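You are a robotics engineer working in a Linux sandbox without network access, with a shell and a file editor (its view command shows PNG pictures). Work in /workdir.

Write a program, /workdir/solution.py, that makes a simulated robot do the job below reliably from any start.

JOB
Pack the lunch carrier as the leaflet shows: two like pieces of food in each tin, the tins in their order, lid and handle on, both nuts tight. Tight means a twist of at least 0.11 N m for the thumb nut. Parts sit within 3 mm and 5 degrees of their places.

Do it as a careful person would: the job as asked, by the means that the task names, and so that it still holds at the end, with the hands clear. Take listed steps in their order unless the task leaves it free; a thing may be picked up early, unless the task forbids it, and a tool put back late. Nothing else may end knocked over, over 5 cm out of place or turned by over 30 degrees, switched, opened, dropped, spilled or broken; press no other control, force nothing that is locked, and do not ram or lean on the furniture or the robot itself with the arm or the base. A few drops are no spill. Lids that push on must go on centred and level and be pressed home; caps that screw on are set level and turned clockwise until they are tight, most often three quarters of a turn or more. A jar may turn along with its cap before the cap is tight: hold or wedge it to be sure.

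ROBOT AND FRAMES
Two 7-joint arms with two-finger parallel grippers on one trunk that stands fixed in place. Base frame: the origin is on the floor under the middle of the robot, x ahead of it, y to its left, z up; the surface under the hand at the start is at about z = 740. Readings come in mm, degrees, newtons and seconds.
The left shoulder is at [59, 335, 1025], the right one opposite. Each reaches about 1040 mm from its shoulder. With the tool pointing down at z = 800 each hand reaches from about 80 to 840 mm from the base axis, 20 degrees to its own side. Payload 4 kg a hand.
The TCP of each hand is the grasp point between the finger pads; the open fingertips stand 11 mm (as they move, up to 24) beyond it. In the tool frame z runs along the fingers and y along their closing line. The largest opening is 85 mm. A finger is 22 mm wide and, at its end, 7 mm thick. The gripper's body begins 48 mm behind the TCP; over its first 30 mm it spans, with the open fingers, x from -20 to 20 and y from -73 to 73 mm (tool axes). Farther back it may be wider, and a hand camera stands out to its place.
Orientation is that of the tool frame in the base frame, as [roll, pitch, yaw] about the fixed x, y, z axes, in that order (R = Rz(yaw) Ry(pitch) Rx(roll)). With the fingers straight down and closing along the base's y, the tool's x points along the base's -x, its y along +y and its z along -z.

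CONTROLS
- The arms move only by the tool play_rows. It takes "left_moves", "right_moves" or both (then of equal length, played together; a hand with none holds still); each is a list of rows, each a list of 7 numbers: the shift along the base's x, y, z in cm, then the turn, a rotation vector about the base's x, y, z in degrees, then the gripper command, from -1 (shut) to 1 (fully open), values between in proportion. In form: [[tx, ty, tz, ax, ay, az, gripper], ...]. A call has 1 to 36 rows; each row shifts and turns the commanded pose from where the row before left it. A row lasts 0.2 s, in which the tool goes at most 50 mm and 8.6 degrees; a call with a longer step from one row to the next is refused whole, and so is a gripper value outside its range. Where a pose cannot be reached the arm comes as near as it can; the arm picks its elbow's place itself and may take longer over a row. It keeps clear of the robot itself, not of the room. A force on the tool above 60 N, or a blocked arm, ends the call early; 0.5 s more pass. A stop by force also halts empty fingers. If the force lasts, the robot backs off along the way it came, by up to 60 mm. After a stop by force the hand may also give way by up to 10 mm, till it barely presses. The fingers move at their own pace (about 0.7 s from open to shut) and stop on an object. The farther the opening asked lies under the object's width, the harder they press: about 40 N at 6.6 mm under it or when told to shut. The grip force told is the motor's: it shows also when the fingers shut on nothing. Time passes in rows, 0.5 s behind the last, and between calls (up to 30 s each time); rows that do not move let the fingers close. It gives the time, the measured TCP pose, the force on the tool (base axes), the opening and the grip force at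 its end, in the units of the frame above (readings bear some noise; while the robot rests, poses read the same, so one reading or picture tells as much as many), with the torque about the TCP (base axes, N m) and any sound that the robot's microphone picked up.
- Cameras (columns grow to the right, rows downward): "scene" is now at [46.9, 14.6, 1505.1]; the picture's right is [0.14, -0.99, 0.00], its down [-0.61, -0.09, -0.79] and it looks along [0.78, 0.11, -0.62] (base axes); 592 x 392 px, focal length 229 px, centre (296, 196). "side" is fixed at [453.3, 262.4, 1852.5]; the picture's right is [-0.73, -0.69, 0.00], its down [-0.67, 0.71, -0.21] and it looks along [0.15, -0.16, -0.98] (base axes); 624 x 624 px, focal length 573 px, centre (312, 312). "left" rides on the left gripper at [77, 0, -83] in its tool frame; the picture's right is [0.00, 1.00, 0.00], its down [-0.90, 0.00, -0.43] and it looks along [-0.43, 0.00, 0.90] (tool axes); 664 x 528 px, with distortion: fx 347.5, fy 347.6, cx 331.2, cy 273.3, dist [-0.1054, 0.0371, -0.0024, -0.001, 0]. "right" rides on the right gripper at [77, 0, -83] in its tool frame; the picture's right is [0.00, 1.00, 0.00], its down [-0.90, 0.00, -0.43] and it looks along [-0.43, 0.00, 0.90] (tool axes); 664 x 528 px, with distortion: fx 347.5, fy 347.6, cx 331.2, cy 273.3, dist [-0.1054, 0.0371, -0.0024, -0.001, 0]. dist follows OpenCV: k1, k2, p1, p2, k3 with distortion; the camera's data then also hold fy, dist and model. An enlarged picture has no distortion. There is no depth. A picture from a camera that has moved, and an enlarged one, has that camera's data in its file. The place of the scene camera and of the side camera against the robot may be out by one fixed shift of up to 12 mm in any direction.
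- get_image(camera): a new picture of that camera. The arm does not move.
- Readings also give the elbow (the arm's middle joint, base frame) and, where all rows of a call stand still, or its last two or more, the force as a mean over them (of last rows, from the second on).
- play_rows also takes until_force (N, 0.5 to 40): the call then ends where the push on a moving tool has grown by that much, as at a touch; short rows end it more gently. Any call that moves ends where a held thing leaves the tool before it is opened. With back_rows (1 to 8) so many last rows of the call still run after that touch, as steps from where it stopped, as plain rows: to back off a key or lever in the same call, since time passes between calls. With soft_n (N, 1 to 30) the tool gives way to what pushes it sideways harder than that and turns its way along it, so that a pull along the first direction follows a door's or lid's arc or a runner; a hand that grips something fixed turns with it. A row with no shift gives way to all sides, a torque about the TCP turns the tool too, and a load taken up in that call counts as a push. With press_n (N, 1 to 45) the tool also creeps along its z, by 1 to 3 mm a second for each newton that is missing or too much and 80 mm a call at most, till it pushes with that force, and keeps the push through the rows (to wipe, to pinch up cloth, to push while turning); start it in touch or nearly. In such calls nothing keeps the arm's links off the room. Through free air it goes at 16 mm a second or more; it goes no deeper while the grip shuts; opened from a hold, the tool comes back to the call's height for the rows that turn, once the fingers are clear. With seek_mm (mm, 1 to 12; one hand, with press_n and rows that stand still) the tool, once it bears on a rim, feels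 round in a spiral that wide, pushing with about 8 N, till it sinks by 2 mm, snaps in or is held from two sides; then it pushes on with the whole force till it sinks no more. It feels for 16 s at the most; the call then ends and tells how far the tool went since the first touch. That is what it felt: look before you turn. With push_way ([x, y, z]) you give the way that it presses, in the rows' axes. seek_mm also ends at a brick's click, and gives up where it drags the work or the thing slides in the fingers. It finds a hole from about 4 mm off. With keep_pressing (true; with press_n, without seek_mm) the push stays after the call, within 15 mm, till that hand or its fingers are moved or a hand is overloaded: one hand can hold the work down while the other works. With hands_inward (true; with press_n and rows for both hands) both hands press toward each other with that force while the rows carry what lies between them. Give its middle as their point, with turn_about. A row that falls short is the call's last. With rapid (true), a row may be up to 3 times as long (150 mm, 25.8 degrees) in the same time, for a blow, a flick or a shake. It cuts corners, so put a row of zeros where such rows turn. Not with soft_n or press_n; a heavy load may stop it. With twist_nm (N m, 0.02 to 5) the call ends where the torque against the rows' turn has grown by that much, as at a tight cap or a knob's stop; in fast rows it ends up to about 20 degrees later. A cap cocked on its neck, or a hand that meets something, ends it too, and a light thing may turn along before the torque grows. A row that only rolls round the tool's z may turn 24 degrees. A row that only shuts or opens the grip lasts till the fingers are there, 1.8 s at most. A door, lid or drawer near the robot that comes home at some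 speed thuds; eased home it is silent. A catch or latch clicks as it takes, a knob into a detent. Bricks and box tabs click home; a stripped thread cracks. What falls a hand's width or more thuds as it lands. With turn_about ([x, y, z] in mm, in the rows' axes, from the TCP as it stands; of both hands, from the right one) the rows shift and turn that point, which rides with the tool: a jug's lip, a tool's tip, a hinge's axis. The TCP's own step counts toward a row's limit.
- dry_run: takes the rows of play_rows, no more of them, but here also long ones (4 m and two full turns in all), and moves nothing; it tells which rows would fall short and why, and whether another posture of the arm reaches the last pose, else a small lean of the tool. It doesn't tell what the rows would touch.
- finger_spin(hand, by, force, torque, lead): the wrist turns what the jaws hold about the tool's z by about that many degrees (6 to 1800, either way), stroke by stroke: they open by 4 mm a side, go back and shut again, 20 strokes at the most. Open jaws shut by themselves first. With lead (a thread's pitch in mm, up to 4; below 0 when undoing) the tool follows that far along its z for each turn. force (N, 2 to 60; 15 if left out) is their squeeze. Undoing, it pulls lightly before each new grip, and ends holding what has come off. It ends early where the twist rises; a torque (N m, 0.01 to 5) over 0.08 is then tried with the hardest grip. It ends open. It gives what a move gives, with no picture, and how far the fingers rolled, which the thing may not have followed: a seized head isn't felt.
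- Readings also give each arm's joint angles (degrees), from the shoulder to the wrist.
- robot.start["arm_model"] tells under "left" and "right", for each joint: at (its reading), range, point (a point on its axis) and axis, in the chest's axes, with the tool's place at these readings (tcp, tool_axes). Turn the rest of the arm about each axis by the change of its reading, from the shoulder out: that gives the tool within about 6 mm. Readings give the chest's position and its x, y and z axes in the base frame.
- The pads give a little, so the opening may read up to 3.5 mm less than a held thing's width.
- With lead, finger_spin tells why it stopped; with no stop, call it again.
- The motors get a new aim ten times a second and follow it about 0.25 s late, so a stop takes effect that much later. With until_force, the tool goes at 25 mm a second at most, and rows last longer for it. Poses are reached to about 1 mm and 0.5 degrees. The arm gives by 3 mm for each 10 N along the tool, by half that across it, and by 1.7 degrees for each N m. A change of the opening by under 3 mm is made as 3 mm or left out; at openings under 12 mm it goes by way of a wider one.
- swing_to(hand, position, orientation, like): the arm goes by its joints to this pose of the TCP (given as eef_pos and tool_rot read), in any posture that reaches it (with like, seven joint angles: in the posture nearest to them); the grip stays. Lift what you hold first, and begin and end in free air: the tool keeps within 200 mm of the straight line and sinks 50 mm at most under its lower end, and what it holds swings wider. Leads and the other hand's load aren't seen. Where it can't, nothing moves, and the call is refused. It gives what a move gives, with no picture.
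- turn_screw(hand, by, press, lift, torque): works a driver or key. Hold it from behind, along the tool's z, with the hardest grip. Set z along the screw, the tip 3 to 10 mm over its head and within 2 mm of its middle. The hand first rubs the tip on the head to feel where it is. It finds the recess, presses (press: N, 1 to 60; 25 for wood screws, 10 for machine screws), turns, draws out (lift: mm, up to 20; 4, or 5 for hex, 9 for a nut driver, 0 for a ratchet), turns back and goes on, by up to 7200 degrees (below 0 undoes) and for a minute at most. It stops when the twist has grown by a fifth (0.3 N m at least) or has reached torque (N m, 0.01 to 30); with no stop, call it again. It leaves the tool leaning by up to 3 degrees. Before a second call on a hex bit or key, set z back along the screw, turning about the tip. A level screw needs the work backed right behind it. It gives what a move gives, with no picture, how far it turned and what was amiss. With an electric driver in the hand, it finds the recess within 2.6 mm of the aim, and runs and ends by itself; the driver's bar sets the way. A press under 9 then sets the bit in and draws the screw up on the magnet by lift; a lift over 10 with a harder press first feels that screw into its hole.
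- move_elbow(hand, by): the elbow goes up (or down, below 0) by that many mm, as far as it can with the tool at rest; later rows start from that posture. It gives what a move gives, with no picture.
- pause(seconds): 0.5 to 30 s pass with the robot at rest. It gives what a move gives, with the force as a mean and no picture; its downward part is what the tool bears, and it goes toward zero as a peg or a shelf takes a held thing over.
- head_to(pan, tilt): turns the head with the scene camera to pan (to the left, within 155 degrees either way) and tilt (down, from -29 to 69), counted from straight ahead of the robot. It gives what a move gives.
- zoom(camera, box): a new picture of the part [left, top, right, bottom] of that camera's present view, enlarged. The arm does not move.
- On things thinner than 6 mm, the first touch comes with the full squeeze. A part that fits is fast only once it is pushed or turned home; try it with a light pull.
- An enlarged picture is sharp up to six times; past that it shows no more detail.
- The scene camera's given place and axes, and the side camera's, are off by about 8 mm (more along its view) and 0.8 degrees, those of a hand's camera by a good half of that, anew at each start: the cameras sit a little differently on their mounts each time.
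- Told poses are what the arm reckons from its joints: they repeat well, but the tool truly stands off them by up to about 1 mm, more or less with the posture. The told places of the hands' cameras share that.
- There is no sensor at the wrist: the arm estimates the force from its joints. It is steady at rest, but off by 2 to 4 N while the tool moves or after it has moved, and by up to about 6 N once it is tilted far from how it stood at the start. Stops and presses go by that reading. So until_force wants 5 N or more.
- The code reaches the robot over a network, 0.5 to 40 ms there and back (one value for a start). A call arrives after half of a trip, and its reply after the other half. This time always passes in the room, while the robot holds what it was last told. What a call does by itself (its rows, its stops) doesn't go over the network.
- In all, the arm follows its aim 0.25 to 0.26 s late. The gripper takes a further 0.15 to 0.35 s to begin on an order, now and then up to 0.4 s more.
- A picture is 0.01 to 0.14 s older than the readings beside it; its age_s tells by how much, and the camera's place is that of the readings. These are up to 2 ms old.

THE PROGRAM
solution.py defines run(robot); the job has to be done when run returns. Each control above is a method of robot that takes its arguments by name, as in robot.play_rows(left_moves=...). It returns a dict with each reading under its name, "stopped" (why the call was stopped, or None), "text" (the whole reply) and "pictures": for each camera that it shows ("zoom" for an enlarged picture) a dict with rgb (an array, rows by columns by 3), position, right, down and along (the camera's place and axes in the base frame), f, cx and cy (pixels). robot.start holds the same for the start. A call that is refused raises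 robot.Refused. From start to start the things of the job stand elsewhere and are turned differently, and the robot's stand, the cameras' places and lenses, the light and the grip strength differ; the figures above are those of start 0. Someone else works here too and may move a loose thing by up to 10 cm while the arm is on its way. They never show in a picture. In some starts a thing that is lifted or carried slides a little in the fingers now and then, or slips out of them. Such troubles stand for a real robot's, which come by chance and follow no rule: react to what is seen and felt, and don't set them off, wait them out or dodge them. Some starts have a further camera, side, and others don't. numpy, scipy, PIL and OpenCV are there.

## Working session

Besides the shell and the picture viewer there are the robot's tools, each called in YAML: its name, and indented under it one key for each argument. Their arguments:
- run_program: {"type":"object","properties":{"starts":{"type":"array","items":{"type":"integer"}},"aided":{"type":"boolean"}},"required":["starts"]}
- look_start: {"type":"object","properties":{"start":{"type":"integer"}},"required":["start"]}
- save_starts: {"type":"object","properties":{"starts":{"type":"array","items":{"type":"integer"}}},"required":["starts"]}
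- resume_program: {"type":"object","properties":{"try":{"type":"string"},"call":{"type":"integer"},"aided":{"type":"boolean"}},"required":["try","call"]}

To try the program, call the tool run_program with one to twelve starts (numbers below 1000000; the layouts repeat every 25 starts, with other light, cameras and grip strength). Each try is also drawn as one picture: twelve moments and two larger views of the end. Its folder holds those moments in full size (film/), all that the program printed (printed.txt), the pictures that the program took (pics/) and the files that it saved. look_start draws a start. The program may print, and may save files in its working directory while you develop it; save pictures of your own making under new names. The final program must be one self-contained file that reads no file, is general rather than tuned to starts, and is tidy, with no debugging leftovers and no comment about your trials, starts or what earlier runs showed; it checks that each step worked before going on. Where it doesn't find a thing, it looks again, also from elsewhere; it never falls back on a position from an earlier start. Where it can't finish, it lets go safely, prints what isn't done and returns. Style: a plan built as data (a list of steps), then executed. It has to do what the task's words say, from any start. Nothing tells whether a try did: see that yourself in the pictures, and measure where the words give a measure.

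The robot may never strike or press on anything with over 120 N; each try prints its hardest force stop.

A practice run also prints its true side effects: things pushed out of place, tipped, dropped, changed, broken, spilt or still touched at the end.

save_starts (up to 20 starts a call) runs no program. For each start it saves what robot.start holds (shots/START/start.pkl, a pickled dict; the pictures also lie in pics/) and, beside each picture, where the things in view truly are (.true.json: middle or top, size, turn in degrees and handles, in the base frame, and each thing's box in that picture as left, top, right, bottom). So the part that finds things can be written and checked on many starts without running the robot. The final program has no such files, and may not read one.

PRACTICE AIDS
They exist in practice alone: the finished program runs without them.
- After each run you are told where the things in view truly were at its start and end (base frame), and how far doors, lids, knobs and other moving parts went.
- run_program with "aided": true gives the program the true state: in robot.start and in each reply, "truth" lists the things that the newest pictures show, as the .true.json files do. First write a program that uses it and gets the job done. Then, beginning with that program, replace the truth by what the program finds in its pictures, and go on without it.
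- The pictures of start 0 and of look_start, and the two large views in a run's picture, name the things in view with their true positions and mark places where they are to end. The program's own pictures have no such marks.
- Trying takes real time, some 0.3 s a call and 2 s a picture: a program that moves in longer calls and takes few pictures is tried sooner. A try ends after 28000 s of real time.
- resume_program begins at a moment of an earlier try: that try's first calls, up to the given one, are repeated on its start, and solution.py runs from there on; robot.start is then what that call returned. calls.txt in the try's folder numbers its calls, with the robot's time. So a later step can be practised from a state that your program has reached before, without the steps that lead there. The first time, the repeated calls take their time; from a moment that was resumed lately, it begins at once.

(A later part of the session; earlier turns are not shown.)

```bash
cd /workdir && cat src/p3*; cat src/dev_rec.py src/dev_trace.py; cat dev/x_tight.py; cat dev/f.sh
```

```text
# ---------------------------------------------------------------------------------- vision

COARSE, FINE = (3, 2, 1.2, 0.8, 0.8), (2, 1.2, 0.8, 0.8)  # a fit's reach, round by round

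# Colour axes in which the table's grain is faint and any change of hue is strong.
COLOUR_AXES = np.array([[0.47, 0.32, 0.19], [-0.70, 0.10, 1.32], [-0.62, 1.26, -0.62]], np.float32)


def sample(image, pixels):
    pixels = pixels.astype(np.float32)
    return cv2.remap(image, pixels[..., 0], pixels[..., 1], cv2.INTER_LINEAR,
                     borderMode=cv2.BORDER_REPLICATE)


def edge_field(image, blur):
    """For each pixel a vector at twice the angle of its edge, of length 1 at a clear edge."""
    smooth = cv2.GaussianBlur(image, (0, 0), blur)
    dx, dy = (cv2.Sobel(smooth, cv2.CV_32F, *order, scale=blur / 8) for order in ((1, 0), (0, 1)))
    xx, yy, xy = (np.einsum("ijk,ijk->ij", a, b) for a, b in ((dx, dx), (dy, dy), (dx, dy)))
    return np.dstack([xx - yy, 2 * xy]) / (xx + yy + 16)[..., None]


def doubled(normals):
    x, y = normals[..., 0], normals[..., 1]
    return np.stack([x * x - y * y, 2 * x * y], -1)


class View:
    """A picture, the poses of its camera and tool, and which of its pixels are not covered."""

    def __init__(self, picture, camera, tool):
        self.picture, self.camera, self.tool = picture, camera, tool
        self.rgb = picture["rgb"]
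        self.image = cv2.GaussianBlur(cv2.transform(np.float32(self.rgb), COLOUR_AXES), (0, 0), 0.8)
        self.clear = np.zeros(self.rgb.shape[:2], np.uint8)
        self.clear[4:-4, 4:-4] = 1
        self.fields = {}

    def project(self, points):
        local = (points - place_of(self.camera)) @ self.camera[:3, :3]
        depth = np.maximum(local[..., 2], 1)
        x, y = (np.clip(local[..., axis] / depth, -1.6, 1.6) for axis in (0, 1))
        k1, k2, p1, p2, k3 = self.picture["dist"]
        rr = x * x + y * y
        gain = 1 + rr * (k1 + rr * (k2 + rr * k3))
        u = x * gain + 2 * p1 * x * y + p2 * (rr + 2 * x * x)
        v = y * gain + p1 * (rr + 2 * y * y) + 2 * p2 * x * y
        return np.stack([self.picture["cx"] - 0.5 + self.picture["f"] * u,
                         self.picture["cy"] - 0.5 + self.picture["fy"] * v], -1)

    def shows(self, pixels):
        index = np.clip(np.rint(pixels).astype(int), 0, np.array(self.clear.shape[::-1]) - 1)
        return self.clear[index[..., 1], index[..., 0]] > 0

    def cover(self, hulls):
        """Leaves out what lies behind these convex bodies, each given by its corners."""
        for corners in hulls:
            outline = cv2.convexHull(np.int32(np.rint(self.project(corners))))
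            cv2.fillConvexPoly(self.clear, outline, 0)
            cv2.polylines(self.clear, [outline], True, 0, 5)
        return self

    def eye(self, frame):
        return place_of(inv(frame) @ self.camera)

    def scale(self, frame):
        """Pixels for each mm near this frame."""
        return self.picture["f"] / max(norm(self.eye(frame)) * 0.9, 60)

    def colours(self, points):
        pixels = self.project(points)
        return sample(self.rgb, pixels[None])[0][self.shows(pixels)].astype(float)

    def trace(self, frames, edges):
        """Where the edges fall in the picture, and their normals there."""
        pixels = self.project(carried(frames, edges[:, :3]))
        along = self.project(carried(frames, edges[:, :3] + 0.1 * edges[:, 3:6])) - pixels
        return pixels, along[..., ::-1] * (1, -1) / (norm(along, axis=-1, keepdims=True) + 1e-9)

    def support(self, frames, edges, slack):
        """For each frame: the evidence for the edges within `slack` mm, and how many show."""
        blur = float(np.clip(round(0.7 * slack * self.scale(frames[0])), 1, 5))
        if blur not in self.fields:
            self.fields[blur] = edge_field(self.image, blur)
        pixels, normals = self.trace(frames, edges)
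        shown = self.shows(pixels)
        evidence = np.sum(sample(self.fields[blur], pixels) * doubled(normals), axis=-1)
        return np.sum(evidence * shown, axis=-1), np.sum(shown, axis=-1)

    def match(self, frame, edges, reach):
        """How far each edge must move to meet one in the picture, and how the pose moves it."""
        pixels, normals = self.trace(frame, edges)
        outward = self.project(carried(frame, edges[:, :3] + 0.1 * edges[:, 6:9])) - pixels
        normals *= np.where(np.sum(outward * normals, axis=1) < 0, -1, 1)[:, None]
        steps = np.arange(-reach - 1, reach + 1.01, 0.5)
        line = pixels[:, None] + steps[:, None] * normals[:, None]
        sideways = (normals[:, ::-1] * (1, -1))[:, None]
        profile = sum(sample(self.image, line + k * sideways) for k in (-1, 0, 1)) / 3
        slope, steps = profile[:, 2:] - profile[:, :-2], steps[2:-2]
        strength = norm(slope, axis=2)
        before, here, after = strength[:, :-2], strength[:, 1:-1], strength[:, 2:]
        peak = (here >= before) & (here >= after) & (slope[:, 1:-1, 0] * edges[:, 9:] >= 0)
        merit = peak * np.minimum(here, 20 if reach < 6 else 60) * np.exp(-(steps / reach) ** 2)
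        best = np.arange(len(edges)), np.argmax(merit, axis=1)
        bend = np.minimum(before[best] - 2 * here[best] + after[best], -1e-6)
        offsets = steps[best[1]] + 0.25 * (before[best] - after[best]) / bend
        nudges = pose(0.01 * np.eye(6)[:, :3], 0.01 * np.eye(6)[:, 3:])
        moved = self.project(carried(frame @ nudges, edges[:, :3])) - pixels
        found = self.shows(pixels) & (merit[best] > 0) & (here[best] > 2.5)
        return offsets[found], np.sum(moved * normals, axis=-1).T[found] / 0.01


def agreement(shape, views, frames, slack=0.5):
    """For each pose, the share of the shape's edges that the pictures bear out."""
    evidence = shown = 0
    for view in views:
        more, count = view.support(frames, shape(view.eye(frames[len(frames) // 2])), slack)
        evidence, shown = evidence + more, shown + count
    return evidence / np.maximum(shown, max(20, 0.7 * np.max(shown)))


def best_of(shape, views, frames, slack):
    return frames[np.argmax(agreement(shape, views, frames, slack))]


def fit(shape, views, guess, spread, reaches=COARSE):
    """The pose near `guess` that lays the shape on the pictures' edges, and its agreement.

    `spread` is how far the guess may be out, along and about its own three axes.
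    """
    frame, stiffness = guess, np.diag(1 / np.square(spread))
    for reach in reaches:
        pixels = [max(2, reach * view.scale(frame)) for view in views]
        matches = [view.match(frame, shape(view.eye(frame)), span)
                   for view, span in zip(views, pixels)]
        offsets, slopes = (np.concatenate(part) for part in zip(*matches))
        drift = inv(guess) @ frame
        drift = np.r_[place_of(drift), turn_of(drift)]
        step = np.zeros(6)
        for tolerance in max(pixels) / np.array([1, 2, 3, 4, 4]):
            weights = 0.25 / (1 + ((offsets - slopes @ step) / tolerance) ** 2)
            step = np.linalg.solve(slopes.T * weights @ slopes + stiffness,
                                   slopes.T * weights @ offsets - stiffness @ drift)
        frame = frame @ pose(step[:3], step[3:])
    return frame, agreement(shape, views, frame[None])[0]


def settle(shape, views, guess, spread):
    """Like `fit`, but from the best of many poses over the spread's x, y and yaw."""
    x, y, yaw = (step * np.arange(-int(spread[axis]), int(spread[axis]) + 1)
                 for axis, step in ((0, 1.5), (1, 1.5), (5, 1.5)))
    start = best_of(shape, views, guess @ grid(x, y, yaw=yaw), 0.7)
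    return fit(shape, views, start, spread, FINE)


def ground_plan(region, height, cell):
    """Points on a level grid over the region (x from, x to, y from, y to)."""
    x, y = np.meshgrid(np.arange(*region[:2], cell), np.arange(*region[2:], cell))
    return np.dstack([x, y, np.full(x.shape, height)])


def find_outlines(views, region, height, edges, yaws=(0,), breadth=1.5):
    """The places where the ground plan of these edges shows at this height, the likeliest first."""
    cell, span = 1.5, norm(edges[:, :2], axis=1).max()
    points = ground_plan(np.add(region, np.multiply(span, (-1, 1, -1, 1))), height, cell)
    evidence = seen = votes = 0
    for view in views:
        pixels = view.project(points)
        shown = view.shows(pixels)
        evidence = evidence + edge_field(sample(view.image, pixels), 0.8) * shown[..., None]
        seen = seen + shown
    evidence = np.float32(evidence / np.maximum(seen, 1)[..., None])
    half = int((span + 3 * breadth) / cell)
    cells = np.dstack(np.meshgrid(*[cell * np.arange(-half, half + 1)] * 2))
    for turn in spin(yaws):
        distance, nearest = cKDTree(carried(turn, edges[:, :3])[:, :2]).query(cells)
        normals = -doubled(carried(turn, edges[:, 3:6]))[nearest]
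        template = np.float32(np.exp(-(distance / breadth) ** 2)[..., None] * normals)
        votes = np.maximum(votes, sum(
            cv2.filter2D(evidence[..., k], -1, template[..., k], borderType=cv2.BORDER_CONSTANT)
            for k in (0, 1)))
    peaks = (votes >= cv2.dilate(votes, np.ones((15, 15), np.uint8))) & (votes > 0)
    return points[peaks][np.argsort(-votes[peaks])]


def colour_at(views, frame, points):
    """The middling colour of these points of a part; black if none of them shows."""
    colours = np.vstack([view.colours(carried(frame, points)) for view in views])
    return np.median(colours, axis=0) + 1 if len(colours) else np.ones(3)




# ---- development harness
import pickle as _pickle, builtins as _b, time as _time, traceback as _tb
np.set_printoptions(precision=1, suppress=True, linewidth=220)
_LOG = open('log.txt', 'w')
def _log(*a): _b.print(*a, file=_LOG, flush=True)
class _Rec:
    def __init__(s, robot):
        s.r = robot; s.start = robot.start; s.Refused = robot.Refused; s.n = 0; s.f = open('replies.pkl', 'wb'); s.truth = {}; s.t = 0; s.keep('start', {}, robot.start)
    def keep(s, name, k, o):
        d = dict(o); d['pictures'] = {c: {a: b for a, b in p.items() if a != 'rgb'} for c, p in (o.get('pictures') or {}).items()}
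        _pickle.dump((s.n, name, k, d), s.f); s.f.flush(); s.t = o.get('time_s', s.t)
        new = {}
        for t in o.get('truth') or []: new.setdefault(t['name'], []).append(t)
        s.truth = new if o.get('pictures') else s.truth
    def __getattr__(s, name):
        def f(**k):
            s.n += 1
            if s.t > 1900: raise TimeoutError('watchdog')
            try: o = getattr(s.r, name)(**k)
            except s.Refused as e: _log(f'  #{s.n} {name} REFUSED {e}'); raise
            s.keep(name, k, o)
            if name != 'get_image' and 'left_eef_pos' in o:
                h = k.get('hand') or ('left' if 'left_moves' in k else 'right')
                extra = [l for l in o['text'].split('\n') if not l.startswith(('left', 'right', 'time_s', 'chest', 'head'))]
                opt = {a: b for a, b in k.items() if not a.endswith('moves') and name == 'play_rows'}
                _log(f"  #{s.n} {h[0]} {o['time_s']} n{len(k.get(h + '_moves', []))}", *[np.array(o[h + '_' + a]) for a in ('eef_pos', 'tool_rot', 'force')], 'Tz', o[h + '_torque'][2], 'g', o[h + '_finger_gap'], o[h + '_finger_force'], 'j7', o[h + '_joint angles'][6], opt or '', extra or '')
            return o
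        return f
_fit=fit; _run=run; _R=[None]; _P=[None]
_NAMES={'tin_shape':' tin','frame_shape':'frame','lid_shape':'lid','handle_shape':'handle','nut_shape':'nut','shape':'frame','rods_shape':'frame','near_rod':'frame'}
import sys as _sys
def _s(T): return f'{np.round(place_of(T),1)} y{yaw_of(T):.1f} t{tilt_of(T):.1f}'
def fit(shape,views,guess,spread,*a):
    f,q=_fit(shape,views,guess,spread,*a); who=_sys._getframe(1).f_code.co_name
    k=1
    while who in('confirm','settle','sits'): k+=1; who=_sys._getframe(k).f_code.co_name
    if who not in('locate','calibrate','try_rest'):
        nm=_NAMES.get(shape.__name__); d=inv(guess)@f
        ts=[t for n,l in _R[0].truth.items() for t in l if (nm in n if nm else any(w in n for w in('vine','kibbeh','biscuit')))]
        tr=''
        if ts:
            h=lambda t:(t['foot_top_z'][1]-t['foot_top_z'][0])/2
            t=min(ts,key=lambda t:norm(np.array(t['centre'])-carried(f,np.array([[0,0,h(t)]]))[0]))
            e=carried(f,np.array([[0,0,h(t) if t['tilt']<3 else {' tin':20,'handle':31,'lid':14.5,'nut':8}.get(nm,11)]]))[0]-t['centre']
            tr=f"| err {e} yaw {wrap(yaw_of(f)-t['yaw'],180):.1f} ttilt {t['tilt']}"
        _log(f'     {who} {shape.__name__[:6]} v{len(views)} q{q:.2f} {_s(f)} d{place_of(d)}{turn_of(d)}',tr)
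    return f,q
_ranked=ranked; _ct=choose_turn
def _near(name,p):
    key={'nut':'thumb nut'}.get(name,name); ts=[t for n,l in _R[0].truth.items() for t in l if key in n]
    t=min(ts,key=lambda t:norm(p-t['centre']),default=None)
    return t and (t['centre'],t['tilt'])
def ranked(s):
    s=list(s); fr=_sys._getframe(1)
    if fr.f_code.co_name=='rummage':
        th=fr.f_locals['thing']; s.sort(key=lambda x:-x[0]); c=lambda f:carried(f,np.array([[0,0,th.kind.height/2]]))[0]
        _log('XX  rummage',th.name,f'#{_R[0].n}',[(round(float(q),2),*c(f).round().astype(int).tolist(),round(slant_of(f))) for q,f in s[:3]],'true',_near(th.name,c(s[0][1] if s else th.frame)))
    return _ranked(s)
def choose_turn(arms,b,th,d):
    arm,jaws,pick,put=_ct(arms,b,th,d); sg=lambda T:round(tilt_of(T)*np.sign(T[2,0]))
    _log(f'XX  turn #{_R[0].n} {arm.side[0]} w{jaws.width} {sg(pick)} tw{arm.twist(pick)-180:.0f} -> {sg(put)} tw{arm.twist(put)-180:.0f} {place_of(put).round()} left {slant_of(put@inv(pick)@th.frame):.0f}')
    return arm,jaws,pick,put
def print(*a): _b.print(*a); _log('!!',*a)
def _step(step):
    def act(p,*a):
        _P[0]=p; _log(f'== {step.title} #{_R[0].n} t{_R[0].t} cpu{_time.process_time():.0f}'); return step.action(p,*a)
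    return Step(step.title,act,step.arguments)
PLAN=[_step(s) for s in PLAN][:_LAST]
def run(robot):
    _R[0]=robot if isinstance(robot,_Rec) else _Rec(robot)
    try: _run(_R[0])
    except Exception: _log(_tb.format_exc()); _b.print(_tb.format_exc()[-600:])
    _log(f'== end #{_R[0].n} t{_R[0].t} cpu{_time.process_time():.0f}')
def _probe(p):
    arm=p.turner; nut=p.nut_on(-1); p.reach_for(nut)
    def state(tag):
        arm.snap(); T=_R[0].truth; c=T['carrier frame'][0]; n=min(T['thumb nut'],key=lambda t:norm(place_of(arm.tool)-t['centre']))
        _log('XX',tag,'tool %.1f'%yaw_of(arm.tool),'carrier',c['yaw'],'rel',(n['yaw']-c['yaw'])%360,'g',arm.gap,arm.reading('finger_force'),[l for l in arm.link.readings['text'].split('\n') if 'sound' in l or 'crack' in l])
    state('open'); arm.set_jaws(0); state('shut')
    for thr in (0.15,0.2,0.25,0.3,0.4,0.6):
        st=arm.play([[0,0,0,0,0,-3]]*4,twist_nm=thr); state(f'{thr} {bool(st)}')
    arm.set_jaws(33); p.finish()
PLAN.append(_step(Step('probe',_probe)))
_run1=run
def run(robot):
    global TIGHT_SQUEEZE
    TIGHT_SQUEEZE=(16,18)[int(abs(robot.start['left_eef_pos'][0])*10)%2]; _log('XX squeeze',TIGHT_SQUEEZE); _run1(robot)
#!/bin/bash
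sed -E 's/ Tz [-0-9.]+//; s/ j7 [-0-9.]+//; s/\["?.?stopped in row ([0-9]+) \([a-z]+ hand\): (the force on the tool changed|the held thing left).*/STOP\1 \2/; s/\{.until_force.: ([0-9]+)\}/uf\1/; s/ +/ /g; s/-0\.([] ])/0\1/g; s/ 0\. / 0 /g' | cut -c1-${1:-170}
```

```bash
cd /workdir && cat dev/t44.py; cat dev/t12.py; cat dev/judge.py; cat dev/x_fall.py | head -60; cat dev/t4.py
```

```text
exec(open('dev/off.py').read())
def room(fx,fy,gap,offs,tier=0):
    z0=7+40*tier
    rods=np.array([(75*s,0,z,3) for s in (1,-1) for z in range(40,146,7)])
    tool=pose((fx,fy,z0+4))@spin(90)@grips_at((0,0,3),22,(0,))[0]
    tools=tool@offs
    outline=np.vstack([box_corners(b) for b in gripper_boxes(gap)[[0,1,4,5]]])
    p=carried(tools,outline)[...,:2]
    c=np.minimum(57-norm(p,axis=-1),p[...,1]-1.5).min(axis=1)
    c=np.minimum(c,gap/2-21-np.abs(place_of(inv(tools)@pose((fx,fy,0)))[:,1]))
    c=np.where(clearance(tools,gap,rods)>1,c,-20)
    k=c.argmax(); return c[k],offs[k]
for gap,offs,nm in ((56,grid(),'plain'),(56,grid(np.arange(-6,7,3),np.arange(-6,7,2),yaw=np.arange(-30,31,6)),'56'),(50,grid(np.arange(-6,7,3),np.arange(-3,4,1.5),yaw=np.arange(-30,31,6)),'50'),(50,grid(np.arange(-9,10,3),np.arange(-3,4,1.5),yaw=np.arange(-42,43,6)),'50w'),(47,grid(np.arange(-9,10,3),np.arange(-3,4,1.5),yaw=np.arange(-42,43,6)),'47w')):
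    print(nm)
    for fy in (23,26,29,32,35):
        print(fy,' '.join('%5.1f'%room(fx,fy,gap,offs)[0] for fx in range(0,29,4) if np.hypot(fx,fy)<36.5))
import sys,numpy as np
sys.path.insert(0,'dev')
from scr import load,wrap
R=load(sys.argv[1]); thr=float(sys.argv[2]); acts=''; tot={}; last={}; y0=0
for n,name,k,o in R:
    if name=='play_rows':
        m=k.get('left_moves') or k.get('right_moves'); sw=sum(r[5] for r in m)
        g=o['left_finger_gap']; y=o['left_tool_rot'][2]
        if 20<g<27 and abs(sw)>3: acts+=f' T{wrap(y0-y):.0f}/{g:.1f}'+('!' if o['stopped'] else '')
        elif 20<g<27: acts+=f' c{g:.1f}'
        y0=y
    if name=='get_image':
        T=o.get('truth') or []
        c=[t for t in T if 'frame' in t['name']]
        N=[t for t in T if 'nut' in t['name'] and 880<t['centre'][2]<890]
        F=[t_ for t_ in T if 'kibbeh' in t_['name']]
        if not c or not N: continue
        ch=False
        for t in N:
            key=t['centre'][1]>c[0]['centre'][1]
            d=wrap(t['yaw']-last.get(key,t['yaw'])); tot[key]=tot.get(key,0)-d; last[key]=t['yaw']; ch|=abs(d)>0
        if (ch or acts) and len(tot)==2 and min(tot.values())>thr: print(n,[int(v) for v in tot.values()],[t['foot_top_z'][0] for t in N],c[0]['yaw'],np.mean([f['centre'][:2] for f in F],0)-c[0]['centre'][:2] if len(F)==2 else '',acts)
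        acts=''
"""judge.py RUNPREFIX: errors of the parts against the frame in the last aided truth"""
import sys,glob,numpy as np
sys.path.insert(0,'/workdir/dev')
from scr import load,wrap
SEAT={'vine':[(0,29),(0,-29)],'kibbeh':[(0,29),(0,-29)],'biscuit':[(0,29),(0,-29)],'green':[(0,0)],'red':[(0,0)],'yellow':[(0,0)],'lid':[(0,0)],'handle':[(0,0)],'nut':[(75,0),(-75,0)]}
def errs(T):
    c=[t for t in T if 'frame' in t['name']]
    if not c: return {}
    c=c[0]; a=np.radians(c['yaw']); R=np.array([[np.cos(a),np.sin(a)],[-np.sin(a),np.cos(a)]]); out={}
    for t in T:
        for k,ss in SEAT.items():
            if k in t['name']:
                p=R@(np.array(t['centre'][:2])-c['centre'][:2]); i=int(np.argmin([np.hypot(*(p-s)) for s in ss]))
                if np.hypot(*(p-ss[i]))<25: out[k,i]=(p-ss[i],t['tilt'],t['centre'][2])
    return out
if __name__=='__main__':
  for d in sorted(glob.glob(f'/workdir/runs/{sys.argv[1]}*')):
    R=load(d.split('/')[-1]); H={}
    for n,name,k,o in R:
        if name=='get_image':
            for key,v in errs(o.get('truth') or []).items(): H.setdefault(key,[]).append(v)
    s=''
    for key,v in H.items():
        e=np.mean([x[0] for x in v[-8:]],0); m=np.hypot(*e)
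        s+=f" {key[0][0] if key[0] not in('kibbeh',) else 'k'}{m:.1f}"+(f"/t{v[-1][1]:.0f}" if v[-1][1]>1 else '')+('*' if m>2.7 or v[-1][1]>4 else '')
    print(d.split('/')[-1],s)

def _fall(p):
    b=p.bench; rng=np.random.default_rng(int(abs(place_of(b.carrier.frame)[0]*100)))
    first=lambda k:[t for t in b.parts if t.kind is k]
    jobs=[(first(NUT)[0],0),(first(HANDLE)[0],1),(first(KIBBEH)[0],1),(first(BISCUIT)[0],1),(first(NUT)[1],0)]
    for thing,tilted in jobs:
        try:
            _log('XX',thing.name,f'#{_R[0].n} t{_R[0].t}')
            places=free_places(b,thing); goal=places[np.argmin(apart(places,pose((680,place_of(thing.frame)[1],0)))+rng.uniform(0,80,len(places)))] if tilted else thing.frame
            globals()['way_down']=lambda arm,bench,thing,grip,goal:(0,goal@grip)
            try: arm=p.take(thing,goal)
            finally: globals()['way_down']=_wd
            if tilted and thing.kind is HANDLE:
                arm.travel(raised(arm.tool,60),900); arm.move(arm.within_reach(turned(arm.tool,45*rng.choice([-1,1])*thing.frame[:3,0]))); arm.set_jaws(60)
            elif tilted:
                pt=place_of(goal)+(0,0,rng.uniform(55,110))
                arm.travel(pointing(pt,bearing(pt-arm.shoulder)+180+rng.uniform(-40,40),rng.uniform(45,62)),950)
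                arm.set_jaws(thing.kind.jaws.opening)
            else:
                arm.move(arm.within_reach(raised(arm.tool,rng.uniform(5,70))))
                arm.opening=thing.kind.jaws.opening
                arm.play([[0,0,12,0,0,0]]*4+[STILL])
            thing.frame=levelled(arm.tool@inv(arm.grip),TABLE); thing.is_lost=True; arm.load=None
        except Trouble as e:
            _log('XX trouble in setup',thing.name,e)
            if not any(a.load for a in p.arms) and not thing.is_lost: p.recover(); continue
        for attempt in range(3):
            try:
                p.recover()
                for a in p.arms:
                    if a.load: p.put_aside(a); thing.is_lost=True
                p.retrieve(thing); _log('XX  DONE',_near(thing.name,place_of(thing.frame)),place_of(thing.frame)); break
            except Trouble as e: _log('XX  trouble',f'#{_R[0].n}',e)
        else: _log('XX  FAILED'); thing.is_lost=True
    p.recover()
_wd=way_down
PLAN=[PLAN[0],_step(Step('fall',_fall))]
from off import *
def layout(st):
    out={}
    for f in glob.glob(f'/workdir/shots/{st}/pics/*.true.json'):
        for t in json.load(open(f))['things']: out[t['name'],tuple(t['centre'])]=t
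    return list(out.values())
KN={'frame':FRAME,' tin':TIN,'lid':LID,'handle':HANDLE,'nut':NUT,'vine':VINE_LEAF,'kibbeh':KIBBEH,'biscuit':BISCUIT}
def bench_of(L):
    b=Bench(); b.things=[]
    for nm,k in KN.items():
        for t in L:
            if nm in t['name']: b.things.append(Thing(t['name'] if k is TIN else k.name,k,pose((*t['centre'][:2],t['foot_top_z'][0]),(0,0,t['yaw']))))
    b.carrier,*b.parts=b.things
    t=[t for t in L if 'platter' in t['name']][0]; c=np.array([[125,80],[-125,80],[-125,-80],[125,-80]])
    rim=np.vstack([np.linspace(a,b_,30) for a,b_ in zip(c,np.roll(c,1,0))]); b.platter=carried(pose((*t['centre'][:2],752),(0,0,t['yaw'])),np.c_[rim,0*rim[:,0]])
    return b
def simulate(b,tag):
    arms=[Arm(None,'left'),Arm(None,'right')]; out=[]
    def go(th,seat=None,goal=None):
        g=b.carrier.frame@seat if goal is None else goal
        c,arm,grip,tool=choose_grasp(arms,b,th,g); d=way_down(arm,b,th,grip,g)[1]
        out.append(f'{th.name[:3]}:{arm.side[0]}{tilt_of(tool):.0f}/{tilt_of(d):.0f}({c:.0f})' if c>14 else arm.side[0]); th.frame=g
        if goal is None: b.seats[th]=seat
        for a in arms: a.is_parked=a is not arm
    get=lambda n:[t for t in b.loose if t.name==n][0]
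    for i,(col,fd) in enumerate((('green','vine leaf'),('red','kibbeh'),('yellow','biscuit'))):
        tin=get(col+' tin'); go(tin,pose((0,0,7+40*i)))
        if i==0:
          for it in range(1):
            s=work_spot(b,*arms); here=b.carrier.frame
            if apart(s,here)<1 and abs(wrap(yaw_of(s)-yaw_of(here),180))<1: break
            for nut in [t for t in b.loose if t.kind is NUT]:
                if is_in_the_way([nut.frame],here,s)[0]: go(nut,goal=place_aside(b,nut,s,arms[0]))
            path=slide_path(here,s,25); c,arm,grip,tool=choose_slide(arms,b,tin,s); tools=slide_tools(arm,b,tool,s)
            out.append(f'slide {apart(s,here):.0f}/{wrap(yaw_of(s)-yaw_of(here),180):.0f}->{place_of(s)[:2].astype(int)} {arm.side[0]}{tilt_of(tools[0]) if len(tools) else -1:.0f} n{len(tools)}({c:.0f}) room{room_for(FRAME,path,b.obstacles(but=[b.carrier,*b.seats])).min():.0f}/{room_for(FRAME,s,b.obstacles(but=[b.carrier,*b.seats])):.0f}')
            if len(tools): b.note(b.carrier,path[len(tools)-1])
        for s in SIDES: go(get(fd),pose((0,29*s,11+40*i)))
    go(get('lid'),pose((0,0,121))); go(get('handle'),pose((0,0,131)))
    for s in SIDES: go(get('nut'),pose((75*s,0,141)))
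    print(tag,' '.join(out))
if __name__=='__main__':
  for st in range(25):
    t=time.time()
    try: b_=bench_of(layout(st)); b_.extent=b_.obstacles(); simulate(b_,st)
    except (Trouble,IndexError) as e: print(st,'TROUBLE',repr(e))
  print(time.time()-t)
```

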